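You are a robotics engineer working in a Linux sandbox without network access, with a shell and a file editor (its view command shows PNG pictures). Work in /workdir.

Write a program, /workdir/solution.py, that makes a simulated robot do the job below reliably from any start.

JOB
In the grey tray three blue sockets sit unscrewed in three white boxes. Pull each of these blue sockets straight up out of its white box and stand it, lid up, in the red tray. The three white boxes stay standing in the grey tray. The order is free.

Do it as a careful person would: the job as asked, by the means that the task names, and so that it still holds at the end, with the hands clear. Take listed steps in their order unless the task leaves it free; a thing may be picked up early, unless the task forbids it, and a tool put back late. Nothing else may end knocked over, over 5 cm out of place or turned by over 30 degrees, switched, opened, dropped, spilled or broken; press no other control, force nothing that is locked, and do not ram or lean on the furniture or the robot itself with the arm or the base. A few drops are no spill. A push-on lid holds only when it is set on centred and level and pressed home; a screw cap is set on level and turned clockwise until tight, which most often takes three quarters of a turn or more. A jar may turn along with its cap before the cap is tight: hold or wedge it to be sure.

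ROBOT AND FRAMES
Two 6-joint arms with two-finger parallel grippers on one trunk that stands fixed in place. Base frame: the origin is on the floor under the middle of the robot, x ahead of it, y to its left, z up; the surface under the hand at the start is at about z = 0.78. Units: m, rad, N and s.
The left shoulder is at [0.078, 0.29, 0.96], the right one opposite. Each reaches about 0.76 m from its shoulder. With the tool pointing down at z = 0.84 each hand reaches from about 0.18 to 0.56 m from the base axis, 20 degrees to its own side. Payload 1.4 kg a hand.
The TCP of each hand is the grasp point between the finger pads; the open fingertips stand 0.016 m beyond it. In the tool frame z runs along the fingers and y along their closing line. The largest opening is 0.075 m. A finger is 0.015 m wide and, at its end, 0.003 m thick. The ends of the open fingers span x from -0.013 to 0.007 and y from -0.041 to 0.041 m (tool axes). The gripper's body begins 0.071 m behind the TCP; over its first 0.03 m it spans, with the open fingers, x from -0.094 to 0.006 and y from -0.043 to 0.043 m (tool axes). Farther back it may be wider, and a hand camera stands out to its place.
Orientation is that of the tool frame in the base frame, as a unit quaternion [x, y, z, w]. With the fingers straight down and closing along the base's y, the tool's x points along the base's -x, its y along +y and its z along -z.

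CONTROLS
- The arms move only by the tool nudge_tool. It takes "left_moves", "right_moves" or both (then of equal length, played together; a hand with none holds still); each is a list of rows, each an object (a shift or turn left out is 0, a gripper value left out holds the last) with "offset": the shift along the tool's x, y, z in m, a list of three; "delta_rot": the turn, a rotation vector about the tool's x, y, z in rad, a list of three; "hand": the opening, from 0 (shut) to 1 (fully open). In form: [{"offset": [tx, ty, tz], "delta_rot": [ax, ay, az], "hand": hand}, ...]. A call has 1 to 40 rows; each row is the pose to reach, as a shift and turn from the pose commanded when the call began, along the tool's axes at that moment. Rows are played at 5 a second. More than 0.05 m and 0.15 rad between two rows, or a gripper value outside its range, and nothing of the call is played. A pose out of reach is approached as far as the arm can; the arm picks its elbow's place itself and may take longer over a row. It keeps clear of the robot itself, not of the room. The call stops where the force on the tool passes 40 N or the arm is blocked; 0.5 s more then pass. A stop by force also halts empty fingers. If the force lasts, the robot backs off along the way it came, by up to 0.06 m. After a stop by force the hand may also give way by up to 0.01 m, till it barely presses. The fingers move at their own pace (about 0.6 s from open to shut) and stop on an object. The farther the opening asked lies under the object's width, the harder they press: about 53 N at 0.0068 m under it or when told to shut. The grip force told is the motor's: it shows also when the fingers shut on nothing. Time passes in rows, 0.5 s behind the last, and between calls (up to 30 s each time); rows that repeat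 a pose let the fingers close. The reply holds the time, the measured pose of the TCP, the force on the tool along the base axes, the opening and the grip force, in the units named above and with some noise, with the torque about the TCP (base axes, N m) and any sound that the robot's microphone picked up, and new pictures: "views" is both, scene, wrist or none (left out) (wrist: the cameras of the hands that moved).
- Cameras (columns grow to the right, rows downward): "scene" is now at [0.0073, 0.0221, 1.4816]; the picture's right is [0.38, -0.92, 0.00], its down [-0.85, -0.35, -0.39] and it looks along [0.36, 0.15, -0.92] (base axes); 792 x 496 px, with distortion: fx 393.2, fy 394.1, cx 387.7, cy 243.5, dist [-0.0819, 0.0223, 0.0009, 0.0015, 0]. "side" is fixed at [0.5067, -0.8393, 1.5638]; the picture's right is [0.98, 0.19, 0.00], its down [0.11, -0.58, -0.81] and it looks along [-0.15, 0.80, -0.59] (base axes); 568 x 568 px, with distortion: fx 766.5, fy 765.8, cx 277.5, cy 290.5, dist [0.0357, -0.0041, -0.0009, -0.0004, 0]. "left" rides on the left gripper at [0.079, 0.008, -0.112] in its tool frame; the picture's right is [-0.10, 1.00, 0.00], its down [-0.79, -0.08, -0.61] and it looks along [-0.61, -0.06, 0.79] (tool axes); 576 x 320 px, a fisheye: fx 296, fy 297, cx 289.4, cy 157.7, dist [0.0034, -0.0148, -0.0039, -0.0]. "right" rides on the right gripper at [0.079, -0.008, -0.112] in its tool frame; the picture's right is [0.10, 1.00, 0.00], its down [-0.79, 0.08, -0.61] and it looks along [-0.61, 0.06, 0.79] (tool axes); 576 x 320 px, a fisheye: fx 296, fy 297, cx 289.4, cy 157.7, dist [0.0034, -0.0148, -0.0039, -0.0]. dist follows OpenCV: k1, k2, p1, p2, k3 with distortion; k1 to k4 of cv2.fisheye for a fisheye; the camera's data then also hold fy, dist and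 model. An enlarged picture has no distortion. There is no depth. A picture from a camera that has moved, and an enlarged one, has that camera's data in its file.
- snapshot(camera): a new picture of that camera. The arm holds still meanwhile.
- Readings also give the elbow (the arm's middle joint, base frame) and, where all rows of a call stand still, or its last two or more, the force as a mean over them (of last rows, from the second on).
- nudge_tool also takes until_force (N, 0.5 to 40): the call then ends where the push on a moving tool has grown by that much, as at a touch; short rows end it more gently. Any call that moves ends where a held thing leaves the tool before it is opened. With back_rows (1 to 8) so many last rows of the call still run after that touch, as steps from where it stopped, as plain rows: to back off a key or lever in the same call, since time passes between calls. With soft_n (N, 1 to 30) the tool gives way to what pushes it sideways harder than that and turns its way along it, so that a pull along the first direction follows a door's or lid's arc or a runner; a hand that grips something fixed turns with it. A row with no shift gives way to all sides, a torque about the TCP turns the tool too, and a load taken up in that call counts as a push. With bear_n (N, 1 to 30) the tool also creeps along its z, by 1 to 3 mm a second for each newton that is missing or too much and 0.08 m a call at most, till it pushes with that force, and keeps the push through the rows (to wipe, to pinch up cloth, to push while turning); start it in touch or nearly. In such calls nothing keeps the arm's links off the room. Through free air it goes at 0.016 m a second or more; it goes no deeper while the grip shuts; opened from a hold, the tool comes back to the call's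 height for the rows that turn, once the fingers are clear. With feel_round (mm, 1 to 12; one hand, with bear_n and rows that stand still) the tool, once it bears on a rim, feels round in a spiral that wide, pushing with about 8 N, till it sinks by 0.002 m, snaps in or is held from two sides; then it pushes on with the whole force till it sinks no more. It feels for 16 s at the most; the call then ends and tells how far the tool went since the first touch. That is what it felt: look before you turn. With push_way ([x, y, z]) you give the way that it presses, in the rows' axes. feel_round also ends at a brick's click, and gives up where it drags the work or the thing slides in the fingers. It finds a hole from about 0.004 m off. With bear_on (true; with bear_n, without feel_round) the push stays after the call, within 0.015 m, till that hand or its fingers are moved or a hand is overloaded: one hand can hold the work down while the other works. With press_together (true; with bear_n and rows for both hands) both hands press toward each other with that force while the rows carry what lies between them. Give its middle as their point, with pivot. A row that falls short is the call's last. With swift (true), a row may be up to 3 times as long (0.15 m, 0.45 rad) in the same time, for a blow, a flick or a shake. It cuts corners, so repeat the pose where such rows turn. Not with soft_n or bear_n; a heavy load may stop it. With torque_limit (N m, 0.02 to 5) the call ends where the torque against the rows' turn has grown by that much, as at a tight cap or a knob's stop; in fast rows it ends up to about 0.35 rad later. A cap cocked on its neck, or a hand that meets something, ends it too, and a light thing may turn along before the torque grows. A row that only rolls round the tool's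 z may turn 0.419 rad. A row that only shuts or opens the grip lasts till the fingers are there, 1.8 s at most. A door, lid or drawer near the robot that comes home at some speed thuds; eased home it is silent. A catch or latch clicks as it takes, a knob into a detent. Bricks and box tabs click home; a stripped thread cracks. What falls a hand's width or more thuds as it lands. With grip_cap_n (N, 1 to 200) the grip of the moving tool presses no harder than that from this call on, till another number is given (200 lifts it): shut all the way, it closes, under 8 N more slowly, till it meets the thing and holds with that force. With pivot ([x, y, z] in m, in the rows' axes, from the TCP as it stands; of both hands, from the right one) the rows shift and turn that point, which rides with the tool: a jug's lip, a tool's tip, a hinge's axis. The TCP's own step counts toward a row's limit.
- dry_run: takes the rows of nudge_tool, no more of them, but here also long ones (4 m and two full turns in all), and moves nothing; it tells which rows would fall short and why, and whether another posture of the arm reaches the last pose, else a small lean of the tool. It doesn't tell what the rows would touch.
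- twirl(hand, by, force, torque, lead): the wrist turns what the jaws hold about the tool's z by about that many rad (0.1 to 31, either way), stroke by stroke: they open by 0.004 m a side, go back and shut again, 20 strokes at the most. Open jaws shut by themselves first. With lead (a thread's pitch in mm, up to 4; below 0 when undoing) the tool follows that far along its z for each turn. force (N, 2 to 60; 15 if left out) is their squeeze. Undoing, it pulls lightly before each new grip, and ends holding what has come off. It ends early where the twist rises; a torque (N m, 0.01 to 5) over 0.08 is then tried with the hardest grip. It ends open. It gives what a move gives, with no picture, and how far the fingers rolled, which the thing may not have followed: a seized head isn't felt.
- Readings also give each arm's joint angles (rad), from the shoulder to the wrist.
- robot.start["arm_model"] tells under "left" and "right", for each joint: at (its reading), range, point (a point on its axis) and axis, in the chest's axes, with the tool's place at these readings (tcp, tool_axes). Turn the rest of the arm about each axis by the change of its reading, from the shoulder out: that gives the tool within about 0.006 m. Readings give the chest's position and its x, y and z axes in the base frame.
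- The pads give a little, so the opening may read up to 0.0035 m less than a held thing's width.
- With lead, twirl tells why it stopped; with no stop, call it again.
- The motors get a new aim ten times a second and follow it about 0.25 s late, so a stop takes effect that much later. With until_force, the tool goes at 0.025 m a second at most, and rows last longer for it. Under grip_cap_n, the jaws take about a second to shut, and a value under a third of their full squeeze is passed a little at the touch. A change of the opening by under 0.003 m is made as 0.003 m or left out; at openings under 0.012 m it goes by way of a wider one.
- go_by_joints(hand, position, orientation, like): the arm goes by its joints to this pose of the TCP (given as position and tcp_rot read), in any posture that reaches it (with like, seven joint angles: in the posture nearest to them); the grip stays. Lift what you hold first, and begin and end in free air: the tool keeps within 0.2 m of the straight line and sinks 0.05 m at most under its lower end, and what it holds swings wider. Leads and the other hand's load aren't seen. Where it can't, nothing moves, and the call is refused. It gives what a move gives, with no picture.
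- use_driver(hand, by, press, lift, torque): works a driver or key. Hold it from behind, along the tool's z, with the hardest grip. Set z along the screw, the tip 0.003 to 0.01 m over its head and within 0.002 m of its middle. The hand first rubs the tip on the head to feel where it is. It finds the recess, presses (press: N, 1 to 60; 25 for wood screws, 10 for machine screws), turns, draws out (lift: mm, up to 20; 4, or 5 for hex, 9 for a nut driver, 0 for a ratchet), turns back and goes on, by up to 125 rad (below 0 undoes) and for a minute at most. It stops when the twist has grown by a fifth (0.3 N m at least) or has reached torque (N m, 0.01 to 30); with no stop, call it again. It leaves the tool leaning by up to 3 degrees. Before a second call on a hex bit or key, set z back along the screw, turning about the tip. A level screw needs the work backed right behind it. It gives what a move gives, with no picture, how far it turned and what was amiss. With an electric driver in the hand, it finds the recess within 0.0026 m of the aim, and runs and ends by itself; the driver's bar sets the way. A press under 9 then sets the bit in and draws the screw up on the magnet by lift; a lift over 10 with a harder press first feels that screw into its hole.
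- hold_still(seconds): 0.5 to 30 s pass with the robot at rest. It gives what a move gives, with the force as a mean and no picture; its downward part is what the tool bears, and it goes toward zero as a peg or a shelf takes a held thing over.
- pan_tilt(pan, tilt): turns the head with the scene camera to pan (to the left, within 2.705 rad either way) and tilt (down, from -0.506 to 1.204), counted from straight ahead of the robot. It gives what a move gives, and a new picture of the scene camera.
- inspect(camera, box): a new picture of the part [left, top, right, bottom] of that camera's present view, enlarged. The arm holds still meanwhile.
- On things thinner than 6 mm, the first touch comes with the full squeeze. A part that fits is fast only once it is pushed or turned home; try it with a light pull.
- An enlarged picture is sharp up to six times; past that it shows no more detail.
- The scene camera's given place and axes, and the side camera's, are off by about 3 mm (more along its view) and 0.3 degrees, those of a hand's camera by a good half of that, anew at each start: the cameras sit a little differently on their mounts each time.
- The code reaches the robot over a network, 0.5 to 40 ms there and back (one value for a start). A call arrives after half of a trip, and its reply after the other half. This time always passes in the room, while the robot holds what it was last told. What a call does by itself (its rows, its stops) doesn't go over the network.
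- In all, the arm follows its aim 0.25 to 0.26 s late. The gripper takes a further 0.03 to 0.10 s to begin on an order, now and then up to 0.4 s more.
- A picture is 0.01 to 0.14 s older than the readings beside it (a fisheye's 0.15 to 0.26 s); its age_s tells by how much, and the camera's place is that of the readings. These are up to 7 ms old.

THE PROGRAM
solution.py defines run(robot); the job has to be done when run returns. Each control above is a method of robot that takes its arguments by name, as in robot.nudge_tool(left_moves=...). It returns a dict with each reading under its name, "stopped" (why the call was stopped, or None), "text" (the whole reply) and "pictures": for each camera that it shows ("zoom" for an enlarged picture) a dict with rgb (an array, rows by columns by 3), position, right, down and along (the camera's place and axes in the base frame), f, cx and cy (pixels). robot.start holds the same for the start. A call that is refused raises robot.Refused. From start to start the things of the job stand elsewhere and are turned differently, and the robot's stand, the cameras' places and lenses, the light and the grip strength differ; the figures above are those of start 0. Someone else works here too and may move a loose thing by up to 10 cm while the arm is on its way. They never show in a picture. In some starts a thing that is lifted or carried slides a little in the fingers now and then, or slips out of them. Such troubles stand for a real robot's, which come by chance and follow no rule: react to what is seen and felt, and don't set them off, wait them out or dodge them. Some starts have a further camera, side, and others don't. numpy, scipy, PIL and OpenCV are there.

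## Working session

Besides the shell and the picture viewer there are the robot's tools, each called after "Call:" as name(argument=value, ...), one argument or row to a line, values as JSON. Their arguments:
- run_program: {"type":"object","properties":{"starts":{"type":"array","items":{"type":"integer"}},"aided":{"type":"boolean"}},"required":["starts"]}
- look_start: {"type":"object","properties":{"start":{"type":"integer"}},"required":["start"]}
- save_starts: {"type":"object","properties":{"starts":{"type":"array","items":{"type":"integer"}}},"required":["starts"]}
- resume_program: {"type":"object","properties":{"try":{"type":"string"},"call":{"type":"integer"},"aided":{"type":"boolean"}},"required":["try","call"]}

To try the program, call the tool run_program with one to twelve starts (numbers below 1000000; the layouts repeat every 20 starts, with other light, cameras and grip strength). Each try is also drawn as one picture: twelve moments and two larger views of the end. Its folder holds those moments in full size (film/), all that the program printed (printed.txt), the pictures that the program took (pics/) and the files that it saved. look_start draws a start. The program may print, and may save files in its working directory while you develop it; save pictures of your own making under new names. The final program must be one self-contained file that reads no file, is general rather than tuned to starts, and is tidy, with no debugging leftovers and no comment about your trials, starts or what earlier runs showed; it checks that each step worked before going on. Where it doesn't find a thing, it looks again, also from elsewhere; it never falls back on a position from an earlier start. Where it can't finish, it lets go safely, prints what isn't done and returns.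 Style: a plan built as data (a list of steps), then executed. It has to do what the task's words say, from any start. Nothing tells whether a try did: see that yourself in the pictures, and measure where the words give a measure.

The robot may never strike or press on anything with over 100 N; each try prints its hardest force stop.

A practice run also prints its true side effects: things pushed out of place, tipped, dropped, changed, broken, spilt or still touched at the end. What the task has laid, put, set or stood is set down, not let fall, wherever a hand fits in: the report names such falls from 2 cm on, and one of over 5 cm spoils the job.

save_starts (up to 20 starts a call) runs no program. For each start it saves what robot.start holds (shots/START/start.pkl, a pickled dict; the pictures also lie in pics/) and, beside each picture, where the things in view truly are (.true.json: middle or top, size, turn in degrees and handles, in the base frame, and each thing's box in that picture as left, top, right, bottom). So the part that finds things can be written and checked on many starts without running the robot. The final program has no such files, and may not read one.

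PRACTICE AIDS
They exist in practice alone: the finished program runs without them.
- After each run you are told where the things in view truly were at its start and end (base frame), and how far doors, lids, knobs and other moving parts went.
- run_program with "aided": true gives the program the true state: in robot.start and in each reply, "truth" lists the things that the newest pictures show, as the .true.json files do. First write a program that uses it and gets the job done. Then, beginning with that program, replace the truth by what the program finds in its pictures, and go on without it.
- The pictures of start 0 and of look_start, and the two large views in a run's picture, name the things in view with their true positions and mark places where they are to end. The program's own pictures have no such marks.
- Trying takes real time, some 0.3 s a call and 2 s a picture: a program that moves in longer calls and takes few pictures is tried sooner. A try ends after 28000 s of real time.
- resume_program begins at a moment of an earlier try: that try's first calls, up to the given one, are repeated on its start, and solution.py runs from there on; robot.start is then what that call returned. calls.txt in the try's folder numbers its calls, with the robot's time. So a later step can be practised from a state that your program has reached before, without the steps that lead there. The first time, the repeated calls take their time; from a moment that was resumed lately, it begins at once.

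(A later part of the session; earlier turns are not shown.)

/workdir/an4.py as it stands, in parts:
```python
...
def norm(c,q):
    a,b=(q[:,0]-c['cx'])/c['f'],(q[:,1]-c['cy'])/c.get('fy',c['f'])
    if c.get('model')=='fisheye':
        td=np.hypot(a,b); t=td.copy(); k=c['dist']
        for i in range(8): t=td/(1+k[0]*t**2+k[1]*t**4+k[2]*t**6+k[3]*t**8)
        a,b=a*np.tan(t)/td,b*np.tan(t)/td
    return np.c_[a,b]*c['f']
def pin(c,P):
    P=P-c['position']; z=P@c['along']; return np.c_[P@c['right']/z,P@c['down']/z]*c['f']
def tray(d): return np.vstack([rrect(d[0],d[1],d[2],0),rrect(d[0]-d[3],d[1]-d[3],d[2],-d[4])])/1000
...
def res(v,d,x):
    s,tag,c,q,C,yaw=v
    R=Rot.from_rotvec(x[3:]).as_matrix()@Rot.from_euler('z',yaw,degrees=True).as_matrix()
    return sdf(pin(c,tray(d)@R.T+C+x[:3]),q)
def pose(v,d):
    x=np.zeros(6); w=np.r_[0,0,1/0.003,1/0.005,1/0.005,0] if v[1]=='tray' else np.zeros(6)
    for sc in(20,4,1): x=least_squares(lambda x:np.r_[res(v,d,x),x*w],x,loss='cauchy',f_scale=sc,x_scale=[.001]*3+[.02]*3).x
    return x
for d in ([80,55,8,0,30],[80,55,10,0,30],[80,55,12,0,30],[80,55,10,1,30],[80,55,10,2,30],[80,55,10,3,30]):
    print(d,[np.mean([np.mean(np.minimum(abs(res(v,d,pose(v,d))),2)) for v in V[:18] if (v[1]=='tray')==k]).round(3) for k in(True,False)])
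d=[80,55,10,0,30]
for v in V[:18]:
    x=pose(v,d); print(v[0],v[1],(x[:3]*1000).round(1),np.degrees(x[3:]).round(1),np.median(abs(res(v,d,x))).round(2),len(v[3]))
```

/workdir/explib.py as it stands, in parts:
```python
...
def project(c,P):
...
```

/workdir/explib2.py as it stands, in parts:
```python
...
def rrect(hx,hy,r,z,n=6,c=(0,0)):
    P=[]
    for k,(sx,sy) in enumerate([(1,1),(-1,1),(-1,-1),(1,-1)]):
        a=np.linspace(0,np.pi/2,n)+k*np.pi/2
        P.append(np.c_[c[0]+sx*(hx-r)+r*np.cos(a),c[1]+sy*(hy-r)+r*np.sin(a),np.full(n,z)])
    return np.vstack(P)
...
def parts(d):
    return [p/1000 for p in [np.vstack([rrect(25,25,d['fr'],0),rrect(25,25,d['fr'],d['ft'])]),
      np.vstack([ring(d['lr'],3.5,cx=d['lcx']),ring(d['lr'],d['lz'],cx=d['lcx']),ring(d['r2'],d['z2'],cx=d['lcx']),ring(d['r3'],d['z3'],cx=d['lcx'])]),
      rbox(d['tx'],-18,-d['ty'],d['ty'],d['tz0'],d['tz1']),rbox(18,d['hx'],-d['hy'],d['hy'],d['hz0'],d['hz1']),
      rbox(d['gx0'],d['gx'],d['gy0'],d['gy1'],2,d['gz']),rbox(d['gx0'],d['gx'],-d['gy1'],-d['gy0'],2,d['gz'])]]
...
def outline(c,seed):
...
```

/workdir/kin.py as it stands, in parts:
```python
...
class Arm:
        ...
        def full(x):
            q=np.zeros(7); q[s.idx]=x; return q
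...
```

View /workdir/d/m2.png

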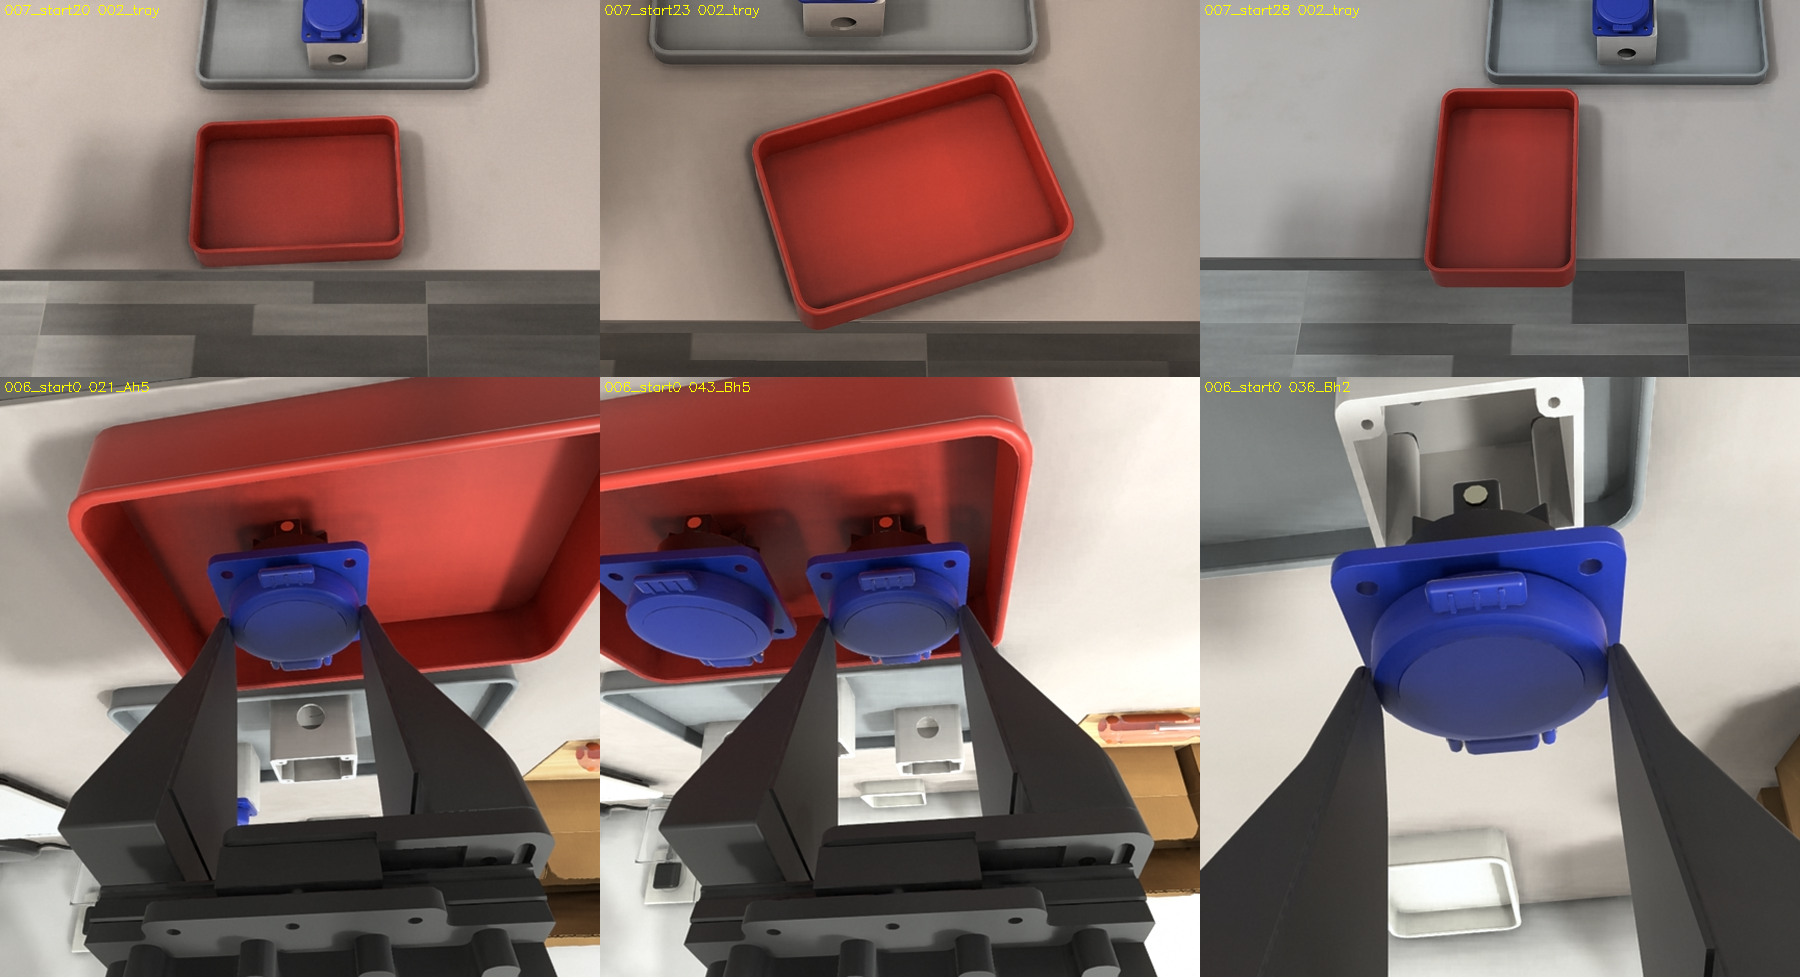

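```bash
cd /workdir && sed -i 's/^for d in (\[80/if __name__=="__main__":\n  pass\nfor d in [] and ([80/; s/^for v in V\[:18\]:/for v in []:/' an4.py && cat > an5.py <<'E'
import an4
from an4 import *
def tr(d):
    hx,hy,r,b,ins,bb=d
    P=[rrect(hx-b*(1-np.cos(a)),hy-b*(1-np.cos(a)),r-b*(1-np.cos(a)),-b+b*np.sin(a),8) for a in(0,0.7,1.4)]
    P+=[rrect(hx-ins,hy-ins,r-ins,-30+bb,8)]
    return np.vstack(P)/1000
an4.tray=tr
U=[v for v in V if v[0] in(20,21,23,25,28,30)]
d=np.array([80,55,13,1.5,0.5,0.]); X=[pose(v,d) for v in U]
def f(z):
    out=[]
    for i,v in enumerate(U):
        x=z[6+6*i:12+6*i]; out.append(res(v,z[:6],x)[::2]*(1 if v[1]=='tray' else 2))
        if v[1]=='tray': out.append(x*np.r_[0,0,1/0.002,1/0.004,1/0.004,0])
    return np.r_[np.concatenate(out),(z[0]-80)*30,z[5]*3]
z=least_squares(f,np.r_[d,np.ravel(X)],loss='cauchy',f_scale=1,x_scale=np.r_[np.ones(6),np.tile([.001]*3+[.02]*3,len(U))],max_nfev=25).x
d=z[:6]; print(d.round(2))
ims=[]
for i,v in enumerate(U):
    x=z[6+6*i:12+6*i]; print(v[0],v[1],(x[:3]*1000).round(1),np.degrees(x[3:]).round(1),np.median(abs(res(v,d,x))).round(2))
    if v[1]=='tray' and v[0] in(23,28):
        R=Rot.from_rotvec(x[3:]).as_matrix()@Rot.from_euler('z',v[5],degrees=True).as_matrix()
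        Y,Xx=np.mgrid[-62:62:0.2,-88:88:0.2]
        for zz in(-1,-27):
            uv=project(v[2],np.c_[Xx.ravel(),-Y.ravel(),np.full(Y.size,zz)]/1000@R.T+v[4]+x[:3])
            im=cv2.remap(v[2]['rgb'][:,:,::-1],uv[:,0].reshape(Y.shape).astype('f'),uv[:,1].reshape(Y.shape).astype('f'),cv2.INTER_CUBIC)
            im=(255*(im/255.)**0.7).astype(np.uint8)
            for hx,hy,r in[(77,52,10)]:
                for p in np.vstack([rrect(hx,hy,r,0,5)[:,:2],[[0,52],[0,-52],[77,0],[-77,0]]]): cv2.circle(im,(int((p[0]+88)*5),int((p[1]+62)*5)),1,(0,255,0),-1)
            ims.append(im)
cv2.imwrite('d/m1.png',np.vstack([np.hstack(ims[:2]),np.hstack(ims[2:])]))
E
time python an5.py
```

```text
[80.01 55.33 12.56  0.12  1.22 -0.91]
20 tray [-4.1  3.8  4.6] [ 0.1  1.  -0.3] 0.11
20 left_tray [ -0.9 -11.    8.3] [-3.8 -1.3  4.3] 0.09
20 right_tray [-6.2  7.8  1.8] [ 1.2  1.6 -0.1] 0.16
21 tray [-3.6 -0.7  3.9] [-0.   0.2 -0.4] 0.07
21 left_tray [-0.1  9.9 -7. ] [ 2.8  2.2 -2.1] 0.2
21 right_tray [-4.3 14.   8.5] [ 2.8 -0.1  0.4] 0.2
23 tray [-5.8 -3.6  5.5] [-0.1 -0.1  0.1] 0.14
23 left_tray [ -7.  -21.9  12. ] [-4.5 -1.2  0.9] 0.13
23 right_tray [-4.1 10.9  3.5] [ 2.9  0.2 -1.1] 0.24
25 tray [1.8 1.2 5.2] [0.  0.1 0.1] 0.06
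25 left_tray [ -2.7 -15.2   8. ] [-3.2 -1.   1.9] 0.13
25 right_tray [-2.1 -4.9 -2.1] [-1.7  2.2  2.7] 0.12
28 tray [ 0.6 -2.6  5.3] [-0.  -0.5  0. ] 0.08
28 left_tray [ -2.7 -11.4   8.2] [-3.2 -1.5  1.6] 0.1
28 right_tray [-3.8 20.8 11.4] [ 2.6 -2.6  3.4] 0.09
30 tray [-3.5 -0.1  5.4] [-0.1  0.1  0.6] 0.15
30 left_tray [  2.4 -14.9  12.1] [-2.6 -3.4  4. ] 0.15
30 right_tray [  2.7 -14.4   1.8] [-3.6  0.7  3.2] 0.14
real	0m32.106s
user	0m33.606s
sys	0m0.665s
```

View /workdir/d/m1.png

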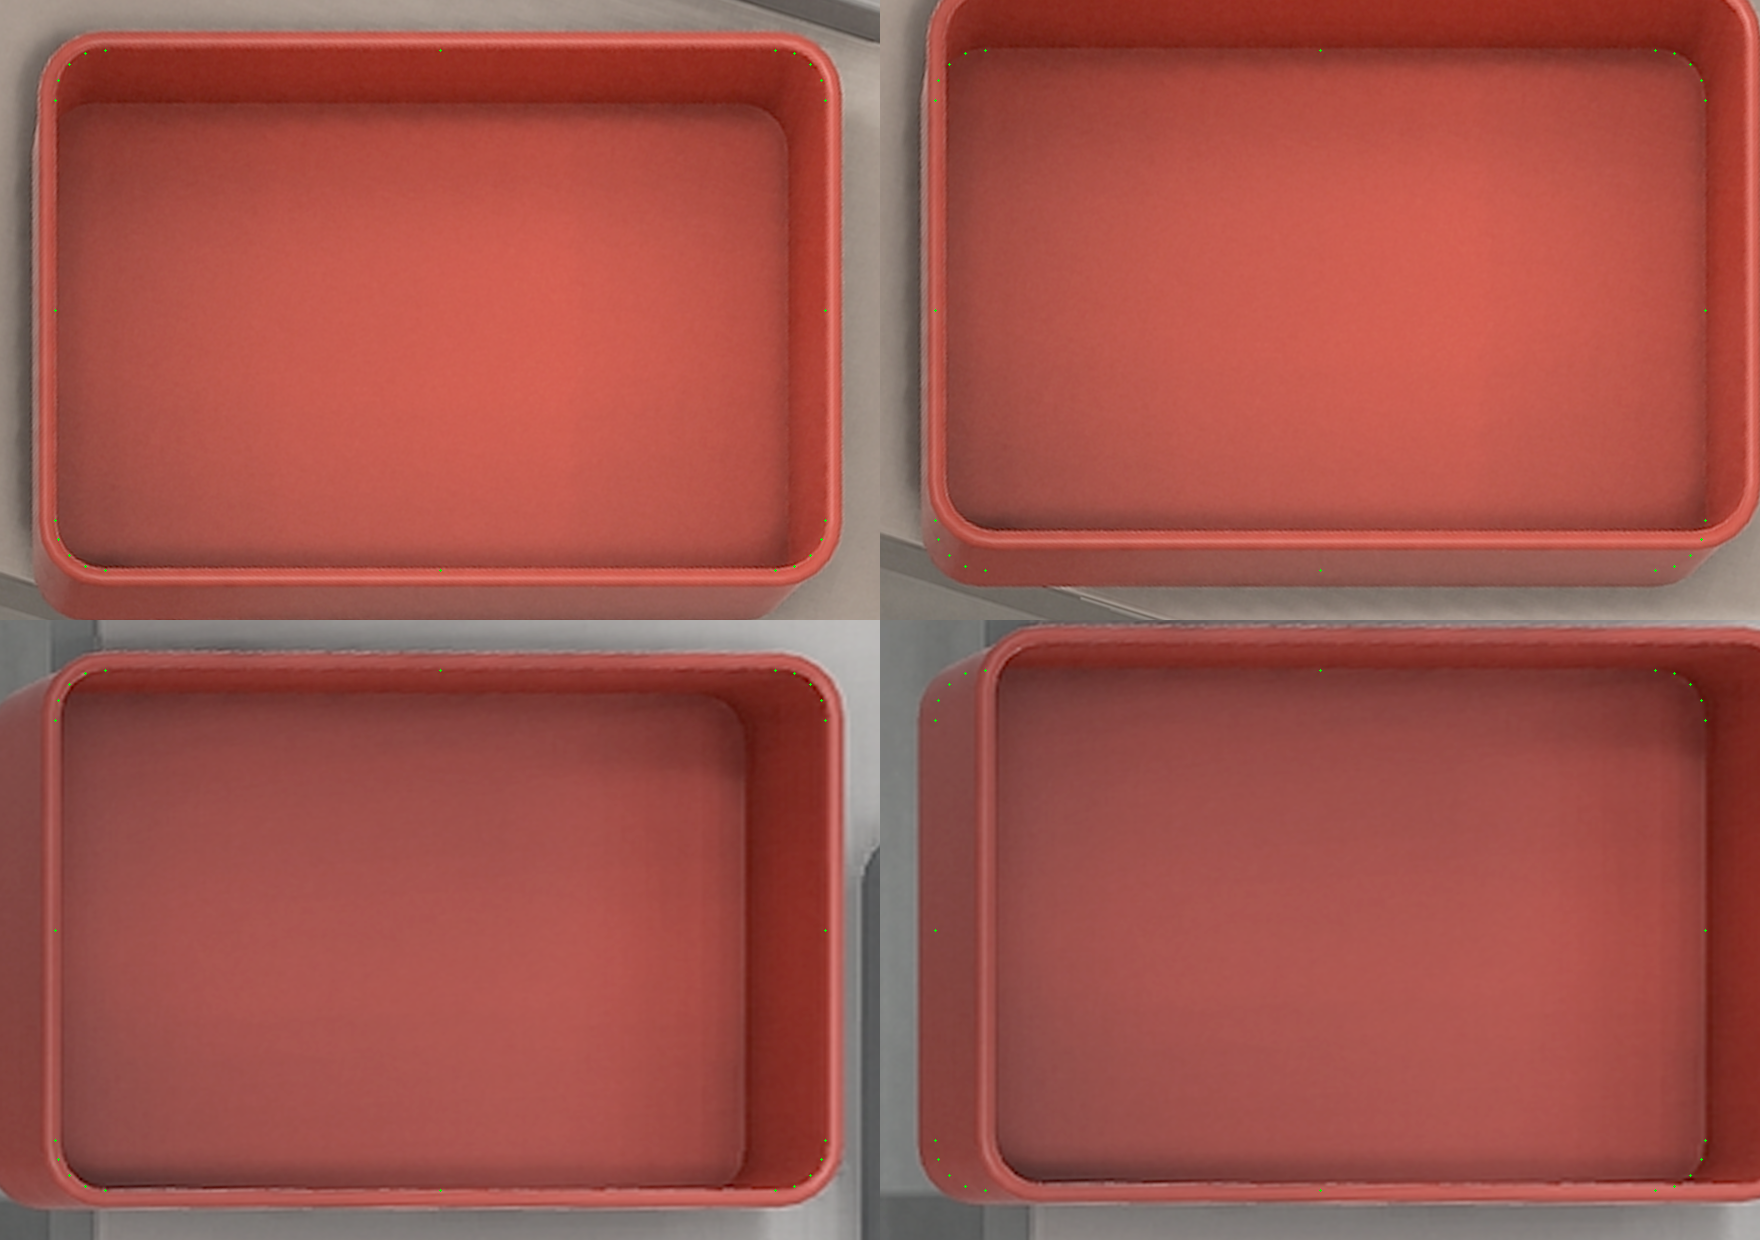

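```bash
cd /workdir && cat > lay.py <<'E'
import numpy as np
from scipy.optimize import minimize
def box(P,hx,hy,r):
    d=np.abs(P)-[hx-r,hy-r]; return np.linalg.norm(np.maximum(d,0),axis=-1)+np.minimum(d.max(-1),0)-r
C=np.array([[20,20],[20,-20],[-20,20],[-20,-20.]]); K=np.array([[25,9],[25,-9],[-25,9],[-25,-9.],[9,25],[-9,25],[9,-25],[-9,-25]])
def R(a): return np.array([[np.cos(a),-np.sin(a)],[np.sin(a),np.cos(a)]])
def gaps(z,tabs):
    z=z.reshape(3,3); g=[]
    for i in range(3):
        W=C@R(z[i,2]).T+z[i,:2]; g+=list(-box(W,76.6,51.6,9.6)-5)
        for j in range(3):
            if i!=j:
                g+=list(box((W-z[j,:2])@R(z[j,2]),25,25,5)-5)
                if tabs: g+=list(box((W-z[j,:2])@R(z[j,2]),26.7,11,1)-5)+list(box((W-z[j,:2])@R(z[j,2]),11,26.7,1)-5)
    return np.array(g)
rng=np.random.default_rng(0)
for tabs in(0,1):
    out=[]
    for k in range(40):
        z=np.array([[-48,-23,0],[48,-23,0],[0,20,rng.uniform(0,1.57)]])+rng.normal(size=(3,3))*[4,4,0.1]
        if k%4==0: z[0,1]*=-1
        r=minimize(lambda v:-v[9],np.r_[z.ravel(),0],constraints=dict(type='ineq',fun=lambda v:gaps(v[:9],tabs)-v[9]),method='SLSQP')
        if r.success: out.append((round(r.x[9],2),(r.x[:9].reshape(3,3)*[1,1,57.3]).round(1).tolist()))
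    seen=set()
    for o in sorted(out)[::-1]:
        if o[0] not in seen and len(seen)<4: print(tabs,o); seen.add(o[0])
E
python lay.py
```

```text
0 (np.float64(2.98), [[-47.9, -23.4, -0.7], [48.4, -22.9, -0.7], [0.2, 15.3, 46.4]])
0 (np.float64(2.54), [[-40.9, -15.9, -51.0], [48.2, -23.8, 0.9], [0.9, 15.9, 39.0]])
0 (np.float64(2.11), [[-49.1, -23.4, -88.9], [49.1, -23.4, -1.1], [0.0, 24.5, 180.0]])
0 (np.float64(2.1), [[-48.4, -24.1, -1.1], [49.1, -23.4, -1.1], [0.0, 24.5, 90.0]])
1 (np.float64(2.48), [[-48.8, -23.2, 0.9], [48.8, -23.2, -0.9], [1.0, 16.5, 57.8]])
1 (np.float64(2.47), [[-48.2, -23.8, -0.9], [48.8, -23.2, -0.9], [1.1, 16.9, 61.0]])
1 (np.float64(2.36), [[-48.3, -23.9, -1.0], [48.9, -23.3, -1.0], [0.3, 16.0, 47.0]])
1 (np.float64(2.32), [[-41.6, -16.6, 33.6], [48.9, -23.3, -1.0], [-0.7, 16.6, 33.6]])
```

```bash
mkdir -p /workdir/src && cd /workdir/src && cat > a_geo.py <<'E'
"""Pull three blue sockets out of their boxes and stand them in the red tray.

The head camera surveys the table and a list of steps is built from what it shows.
The hand cameras guide every grip and every set-down: the outlines of socket and tray
are fitted to the pictures, which also tells how far the joints' readings are off.
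A step that does not check out ends the plan; the table is then surveyed anew.
"""
import itertools
from dataclasses import dataclass

import cv2
import numpy as np
from scipy.ndimage import map_coordinates
from scipy.optimize import least_squares, minimize
from scipy.spatial.transform import Rotation

MM = 0.001
DEG = np.pi / 180
SOCKETS = 3

# Heights. A socket's origin is the middle of its flange's underside, with x toward the
# hinge. The red tray's origin is the middle of its rim, with x along its length.
TABLE_Z = 0.78
FOOT = 24 * MM
LID_TOP = 13 * MM
BOXED_Z = TABLE_Z + 45 * MM
STANDING_Z = TABLE_Z + 3 * MM + FOOT
RIM_Z = TABLE_Z + 30 * MM


class Trouble(Exception):
    """A step did not do what it was meant to."""


# ---------------------------------------------------------------- geometry

def pose(position=(0, 0, 0), turn=(0, 0, 0)):
    """A 4 x 4 pose from a position and a rotation vector."""
    result = np.eye(4)
    result[:3, :3] = cv2.Rodrigues(np.array(turn, float))[0]
    result[:3, 3] = position
    return result


def frame(position, axes):
    """A 4 x 4 pose from a position and its x, y and z axes."""
    result = pose(position)
    result[:3, :3] = Rotation.from_matrix(np.transpose(axes)).as_matrix()
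    return result


def upright(position, yaw):
    return pose(position, (0, 0, yaw))


def inverse(place):
    return np.linalg.inv(place)


def apply(place, points):
    return np.asarray(points) @ place[:3, :3].T + place[:3, 3]


def gap(start, end):
    """The shift and the turn, in base axes, that lead from one pose to another."""
    turn = Rotation.from_matrix(end[:3, :3] @ start[:3, :3].T).as_rotvec()
    return np.r_[end[:3, 3] - start[:3, 3], turn]


def moved(place, change):
    """The pose after a shift and a turn about its own origin, in base axes."""
    result = pose(place[:3, 3] + change[:3], change[3:])
    result[:3, :3] = result[:3, :3] @ place[:3, :3]
    return result


def raised(place, height):
    return pose((0, 0, height)) @ place


def yaw_of(place):
    return np.arctan2(place[1, 0], place[0, 0])


def lean_of(place):
    return np.arccos(np.clip(place[2, 2], -1, 1))


def apart(first, second):
    """The level distance between two poses."""
    return np.linalg.norm(first[:2, 3] - second[:2, 3])


def wrap(angle, period=2 * np.pi):
    return (angle + period / 2) % period - period / 2


def unit(vectors):
    return vectors / np.maximum(np.linalg.norm(vectors, axis=-1, keepdims=True), 1e-12)


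# ---------------------------------------------------------------- shapes

def slab(half_x, half_y, radius, heights, middle=(0, 0), steps=6):
    """The corner points, in m, of a rounded rectangle (given in mm) at some heights."""
    points = []
    for quarter, signs in enumerate([(1, 1), (-1, 1), (-1, -1), (1, -1)]):
        hub = np.add(middle, np.multiply(signs, (half_x - radius, half_y - radius)))
        for angle in (quarter + np.linspace(0, 1, steps)) * np.pi / 2:
            x, y = hub + radius * np.array([np.cos(angle), np.sin(angle)])
            points += [(x, y, z) for z in heights]
    return np.unique(np.round(points, 3), axis=0) * MM


def disc(radius, heights):
    return slab(radius, radius, radius, heights, steps=13)


def blueness(rgb):
    strength = rgb[..., 2] - (rgb[..., 0] + rgb[..., 1]) / 2
    return strength, (strength > 0.25 * rgb[..., 2]) & (strength > 18)


def redness(rgb):
    red, green, blue = np.moveaxis(rgb, -1, 0)
    strength = red - np.maximum(green, blue)
    return strength, (strength > 0.35 * red) & (strength > 18) & (green < blue + 0.17 * red)


@dataclass
class Shape:
    """A thing of one colour, as a union of convex parts."""
    colour: object
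    parts: list


SOCKET = Shape(blueness, [
    slab(25, 25, 5, (0, 3.3)),                                          # flange
    np.vstack([disc(21.7, (3.5, 12.8)), disc(22.05, (11.5,))]),         # lid
    slab(4.3, 7.4, 1, (9.2, 11.7), (-22.4, 0), 3),                      # tab
    slab(4.1, 7.4, 1, (8.8, 13.3), (22.1, 0), 3),                       # hinge
    slab(3.3, 1.1, 1, (2, 12.2), (23.1, 10.15), 3),                     # hinge cheeks
    slab(3.3, 1.1, 1, (2, 12.2), (23.1, -10.15), 3),
])
TRAY = Shape(redness, [np.vstack([slab(80.5, 55.6, 12.7, (0,)), slab(79.5, 54.5, 12, (-30.5,))])])


# ---------------------------------------------------------------- pictures

class View:
    """A picture with its lens and the pose of its camera."""

    def __init__(self, picture, place=None):
        self.rgb = picture["rgb"].astype(np.float32)
        self.size = np.array(self.rgb.shape[1::-1])
        self.focal = picture["f"]
        self.matrix = np.array([[self.focal, 0, picture["cx"]],
                                [0, picture.get("fy", self.focal), picture["cy"]], [0, 0, 1]])
        self.fisheye = picture.get("model") == "fisheye"
        self.dist = np.array(picture.get("dist", np.zeros(5)), float)
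        if place is None:
            place = frame(picture["position"], [picture[axis] for axis in ("right", "down", "along")])
        self.place = place
        self.known_edges = {}

    @property
    def eye(self):
        return self.place[:3, 3]

    def pixels(self, points):
        local = apply(inverse(self.place), np.reshape(points, (-1, 1, 3)))
        local[..., 2] = np.maximum(local[..., 2], MM)
        lens = cv2.fisheye if self.fisheye else cv2
        return lens.projectPoints(local, np.zeros(3), np.zeros(3), self.matrix, self.dist)[0][:, 0]

    def rays(self, pixels):
        lens = cv2.fisheye if self.fisheye else cv2
        flat = lens.undistortPoints(np.array(pixels, float).reshape(-1, 1, 2), self.matrix, self.dist)
        return unit(np.c_[flat[:, 0], np.ones(len(flat))]) @ self.place[:3, :3].T

    def at_height(self, rays, z):
        """Where rays from the camera meet a level plane."""
        return self.eye + rays * (z - self.eye[2]) / np.minimum(rays[..., 2:], -1e-6)

    def shows(self, point, margin):
        pixel = self.pixels(point)[0]
        return bool(np.all(pixel > margin) and np.all(pixel < self.size - margin))

    def box_round(self, point, half):
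        middle = np.clip(self.pixels(point)[0], half, self.size - half)
        return [int(value) for value in np.r_[middle - half, middle + half]]

    def sample(self, image, pixels):
        return map_coordinates(image, [pixels[..., 1], pixels[..., 0]], order=1, mode="nearest")

    def mask(self, colour):
        return colour(cv2.blur(self.rgb, (3, 3)))[1].astype(np.uint8)

    def cover(self, shape, place):
        """The mask of the pixels that a shape takes up."""
        mask = np.zeros(self.rgb.shape[:2], np.uint8)
        for part in shape.parts:
            corners = np.clip(self.pixels(apply(place, part)), -1e4, 1e4).round().astype(np.int32)
            cv2.fillConvexPoly(mask, cv2.convexHull(corners), 1)
        return mask

    def edges(self, colour):
        """Rays to the borders of the patches of a colour, and the borders' outward normals."""
        if colour not in self.known_edges:
            self.known_edges[colour] = self._trace(colour)
        return self.known_edges[colour]

    def _trace(self, colour):
        strength = colour(self.rgb)[0]
        points, normals = [np.zeros((0, 2))], [np.zeros((0, 2))]
        for contour in cv2.findContours(self.mask(colour), cv2.RETR_EXTERNAL, cv2.CHAIN_APPROX_NONE)[0]:
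            if len(contour) > 30:
                line = contour[:, 0].astype(float)
                along = unit(np.roll(line, -3, axis=0) - np.roll(line, 3, axis=0))
                points.append(line[::2])
                normals.append(np.c_[-along[:, 1], along[:, 0]][::2])
        points, normals = np.vstack(points), np.vstack(normals)
        steps = np.arange(-4, 4.01, 0.25)
        profile = self.sample(strength, points[:, None] + normals[:, None] * steps[:, None])
        inner, outer = profile[:, :4].mean(axis=1), profile[:, -4:].mean(axis=1)
        share = np.clip((profile - outer[:, None]) / np.maximum(inner - outer, 1)[:, None], 0, 1)
        points = points + normals * (steps[0] + 0.25 * (share.sum(axis=1) - 0.5))[:, None]
        clear = (inner - outer > 12) & np.all((points > 5) & (points < self.size - 6), axis=1)
        if not clear.any():
            return np.zeros((0, 3)), np.zeros((0, 3))
        rays = self.rays(points[clear])
        return rays, unit(self.rays(points[clear] + normals[clear]) - rays)


@dataclass
class Fit:
    """A fitted pose and the share of its outline that the picture bears out."""
    place: np.ndarray
    support: float


def outline_distance(shape, place, eye, rays):
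    """For each ray: its angle outside the outline, the outline's normal and point there.

    The length of the whole outline, as an angle, comes last.
    """
    ahead = unit(place[:3, 3] - eye)
    across = unit(np.cross(ahead, (0.1, 1.0, 0.3)))
    basis = np.c_[across, np.cross(ahead, across)]

    def hull(points):
        flat = points @ basis / np.maximum(points @ ahead, MM)[:, None]
        return points[cv2.convexHull((1e3 * flat).astype(np.float32), returnPoints=False)[:, 0]]

    nearest = np.full(len(rays), np.inf)
    normals, starts, ends = (np.zeros_like(rays) for _ in range(3))
    rings = [hull(apply(place, part) - eye) for part in shape.parts]
    for ring in rings:
        following = np.roll(ring, -1, axis=0)
        planes = unit(np.cross(following, ring))
        angles = rays @ planes.T
        side, outside = angles.argmax(axis=1), angles.max(axis=1)
        closer = outside < nearest
        nearest[closer] = outside[closer]
        side = side[closer]
        normals[closer], starts[closer], ends[closer] = planes[side], ring[side], following[side]
    offset, run = np.cross(starts, rays), np.cross(ends - starts, rays)
    share = np.clip(-(offset * run).sum(axis=1) / ((run * run).sum(axis=1) + 1e-15), 0, 1)
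    whole = unit(hull(np.vstack(rings)))
    length = np.linalg.norm(whole - np.roll(whole, 1, axis=0), axis=1).sum()
    return nearest, normals, starts + share[:, None] * (ends - starts), length


def fit_outline(shape, view, guess, doubt, reach):
    """Fit a shape to the colour's borders.

    doubt is the guess's uncertainty (three shifts, three turns); borders count at first
    if they lie within about reach (m) of the guessed outline.
    """
    rays, outward = view.edges(shape.colour)
    offset = guess[:3, 3] - view.eye
    distance = np.linalg.norm(offset)
    radius = np.linalg.norm(np.vstack(shape.parts), axis=1).max() + 3 * reach
    near = rays @ unit(offset) > np.sqrt(max(1 - (radius / distance) ** 2, 0))
    rays, outward = rays[near], outward[near]
    if len(rays) < 12:
        return Fit(guess, 0.0)
    stiffness = 1 / np.square(doubt)
    place = guess
    widest = max(reach * view.focal / distance, 1.5)
    for width in np.r_[np.geomspace(widest, 1.0, 16), np.ones(4)]:
        angles, normals, points, length = outline_distance(shape, place, view.eye, rays)
        misses = angles * view.focal
        facing = (normals * outward).sum(axis=1) > 0.7
        weights = facing / (1 + (misses / width) ** 2) ** 2 / width ** 2
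        pull = normals * view.focal / np.linalg.norm(points, axis=1, keepdims=True)
        slopes = np.c_[pull, np.cross(points + view.eye - place[:3, 3], pull)]
        change = np.linalg.solve((slopes.T * weights) @ slopes + np.diag(stiffness),
                                 slopes.T @ (weights * misses) - stiffness * gap(guess, place))
        place = moved(place, change)
    return Fit(place, 2.2 * (facing * np.exp(-misses ** 2 / 2)).sum() / (length * view.focal))


def best_fit(shape, view, guesses, doubt, reach):
    return max((fit_outline(shape, view, guess, doubt, reach) for guess in guesses),
               key=lambda fit: fit.support)


def doubt_of(level, height, lean, yaw):
    """An uncertainty for fit_outline, from mm and degrees."""
    return np.array([level * MM, level * MM, height * MM, lean * DEG, lean * DEG, yaw * DEG])


def settled(view, place, z):
    """The upright pose at a known height that looks most like a fitted one."""
    return upright(view.at_height(unit(place[:3, 3] - view.eye), z), yaw_of(place))


def locate_tray(view):
    """The best fit of the red tray to the large red patches of a picture."""
    count, labels, stats, _ = cv2.connectedComponentsWithStats(view.mask(redness))
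    guesses = []
    for label in range(1, count):
        rows, columns = np.nonzero(labels == label)
        if stats[label, cv2.CC_STAT_AREA] < 150:
            continue
        points = view.at_height(view.rays(np.c_[columns, rows]), RIM_Z - 0.012)
        middle, sides, angle = cv2.minAreaRect(points[:, :2].astype(np.float32))
        if 0.05 < min(sides) and max(sides) < 0.25:
            guesses += [upright((*middle, RIM_Z), (angle + turn) * DEG) for turn in (0, 90)]
    if not guesses:
        return Fit(np.eye(4), 0.0)
    return best_fit(TRAY, view, guesses, doubt_of(40, 10, 1, 20), 25 * MM)


def blue_spots(view, z):
    """The middles of the socket-sized parts of the blue patches, on a level plane."""
    depth = cv2.distanceTransform(view.mask(blueness), cv2.DIST_L2, 5)
    spots = []
    while depth.max() > 2:
        _, thickness, _, pixel = cv2.minMaxLoc(cv2.GaussianBlur(depth, (5, 5), 0))
        point = view.at_height(view.rays(pixel)[0], z)
        scale = view.focal / np.linalg.norm(point - view.eye)
        if thickness > 5 * MM * scale:
            spots.append(point)
        cv2.circle(depth, pixel, int(max(38 * MM * scale, 2 * thickness, 4)), 0, -1)
    return spots


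def locate_upright(view, spot):
    """The best fit of an upright socket, turned any way, to the blue patch at a spot."""
    middle = spot - (0, 0, LID_TOP / 2)
    doubt = doubt_of(20, 12, 1.5, 20)
    first = best_fit(SOCKET, view, [upright(middle, yaw * DEG) for yaw in (0, 30, 60)], doubt, 6 * MM)
    return best_fit(SOCKET, view, [first.place @ upright((0, 0, 0), quarter * np.pi / 2)
                                   for quarter in range(4)], doubt, 2 * MM)
E
cd /workdir && cat > t1.py <<'E'
import sys,pickle,time; sys.path.insert(0,'src')
from a_geo import *
for s in range(20,32):
    L={e['tag']:e for e in pickle.load(open(f'runs/007_start{s}/log.pkl','rb'))}
    T=[t for t in L['scene']['truth'] if 'centre' in t]
    tr=[t for t in T if t['name']=='red reject tray'][0]; S=np.array([t['centre'] for t in T if t['name']=='lidded socket'])
    t0=time.time(); w=View(L['scene']['pic']); f=locate_tray(w); z=View(L['tray']['pic'])
    g=fit_outline(TRAY,z,f.place,doubt_of(10,10,1,5),5*MM); P=settled(z,g.place,RIM_Z)
    print(s,'tray',round(f.support,2),round(g.support,2),((P[:2,3]-tr['centre'][:2])*1000).round(1),round(wrap(yaw_of(P)/DEG-tr['yaw'],180),1),'z',round((g.place[2,3]-RIM_Z)*1000,1),'spots',[tuple(p[:2].round(2).tolist()) for p in blue_spots(w,0.83)][3:],end=' ')
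    z=View(L['work']['pic']); print()
    for p in blue_spots(z,0.831):
        f=locate_upright(z,p); P=settled(z,f.place,BOXED_Z); d=S[np.argmin(np.linalg.norm(S[:,:2]-p[:2],axis=1))]
        print('     ',round(f.support,2),((P[:2,3]-d[:2])*1000+[1,0]).round(1),round(yaw_of(P)/DEG,1),round((f.place[2,3]-BOXED_Z)*1000,1),end=' |')
    print(round(time.time()-t0,1),'s')
E
python t1.py
```

```text
20 tray 1.03 1.09 [-2.   4.3] -0.2 z 1.1 spots [(0.63, 0.51), (0.93, 0.68), (0.51, 0.66), (0.93, 0.62)] 
      0.98 [-1.6  4.4] 0.5 -6.9 |      0.98 [-1.8  5. ] 179.8 -4.0 |      0.96 [-1.9  4.6] 0.1 -13.1 |1.0 s
21 tray 1.07 1.12 [-1.9  0.3] -0.4 z -0.2 spots [(0.63, 0.55), (0.93, 0.72), (0.93, 0.66), (0.93, 0.61)] 
      1.03 [-1.5 -0.4] 0.0 -2.9 |      1.0 [-1.7 -0.7] -0.2 -7.1 |      1.05 [-1. -0.] -0.3 -4.6 |0.9 s
22 tray 0.94 1.09 [ 0.3 -2. ] -0.5 z 1.3 spots [(0.88, 0.72), (0.6, 0.56), (0.88, 0.66), (0.87, 0.62)] 
      0.99 [ 1. -2.] 0.5 -5.2 |      1.03 [ 1.  -1.2] 0.0 -3.8 |      0.99 [ 1.3 -2. ] -0.1 -8.5 |0.8 s
23 tray 1.01 0.99 [-3.7 -4.1] 0.2 z 1.1 spots [(0.59, 0.45), (0.47, 0.62), (0.88, 0.61), (0.88, 0.55), (0.87, 0.51)] 
      1.05 [-2.4 -4.2] 0.2 0.2 |      1.05 [-2. -4.] -0.2 -1.8 |      1.03 [-2.3 -4.7] 0.0 -3.1 |0.9 s
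24 tray 0.99 1.11 [-5.7 -3.9] -0.2 z 6.3 spots [(0.59, 0.51), (0.88, 0.67), (0.87, 0.61)] 
      0.99 [-4.  -4.2] 0.6 -0.3 |      0.97 [-3.8 -3. ] -0.0 -1.7 |      0.97 [-3.3 -4.7] 0.3 -7.1 |      0.22 [341.8 454.6] -114.0 -0.8 |1.2 s
25 tray 1.05 1.07 [4.4 1.1] 0.1 z 1.6 spots [(0.68, 0.55), (0.99, 0.73), (0.55, 0.7), (0.99, 0.67)] 
      1.03 [5.4 1.7] -0.1 -3.1 |      1.05 [5.4 2.4] -0.3 -3.8 |      1.03 [5.6 1.6] -0.1 -3.8 |0.9 s
26 tray 0.98 1.07 [ 0.5 -2.7] -0.2 z -3.6 spots [(0.59, 0.5), (0.87, 0.66), (0.88, 0.6), (0.47, 0.65), (0.87, 0.55)] 
      1.03 [ 0.8 -3.1] 0.2 -5.9 |      0.98 [ 0.5 -2.9] -0.1 -9.1 |      1.03 [ 0.1 -3.1] -0.1 -9.0 |      0.0 [350.7 429.1] 0.0 -0.5 |0.9 s
27 tray 1.02 1.09 [-4.6  3.4] -0.1 z 3.5 spots [(0.62, 0.51), (0.5, 0.66), (0.92, 0.67), (0.93, 0.62), (0.92, 0.57)] 
      1.05 [-3.3  4. ] 0.5 -0.7 |      1.07 [-3.6  4.8] -0.1 -2.9 |      1.03 [-3.  4.] 0.4 -1.3 |0.9 s
28 tray 1.05 1.08 [ 3.5 -2. ] 0.1 z 2.3 spots [(0.68, 0.45), (0.99, 0.62), (0.99, 0.57)] 
      1.04 [ 5.  -2.2] 0.2 -2.6 |      1.02 [ 5.4 -1.7] -0.4 -2.5 |      1.06 [ 5.2 -2.4] 0.2 -3.4 |      0.45 [ 69.1 379. ] 37.3 -1.5 |1.1 s
29 tray 1.02 1.06 [-0.8 -0.8] 0.1 z 2.9 spots [(0.63, 0.46), (0.51, 0.63), (0.93, 0.62), (0.93, 0.56)] 
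      1.04 [ 0.2 -1.1] 0.2 -0.7 |      1.02 [ 0.2 -0.7] -0.2 -4.4 |      1.03 [ 0.1 -1.4] 0.1 -4.6 |0.9 s
30 tray 1.01 1.08 [-1.1  0.1] 0.6 z 1.9 spots [(0.59, 0.51), (0.88, 0.68), (0.88, 0.61)] 
      0.99 [-0.3  0.3] 0.4 -5.1 |      0.99 [-0.5  1.3] 0.5 -3.9 |      0.96 [-0.   0.2] 0.1 -8.1 |      0.0 [352.6 437.2] 0.0 -0.5 |0.8 s
31 tray 0.93 1.02 [-5.9  3.3] -0.1 z -4.2 spots [(0.58, 0.51), (0.86, 0.67), (0.86, 0.61), (0.46, 0.66), (0.86, 0.56)] 
      1.08 [-7.2  3.5] 0.5 -9.1 |      1.05 [-8.5  3.5] 0.1 -10.2 |      1.03 [-8.   4.5] 0.4 -12.5 |0.9 s
```

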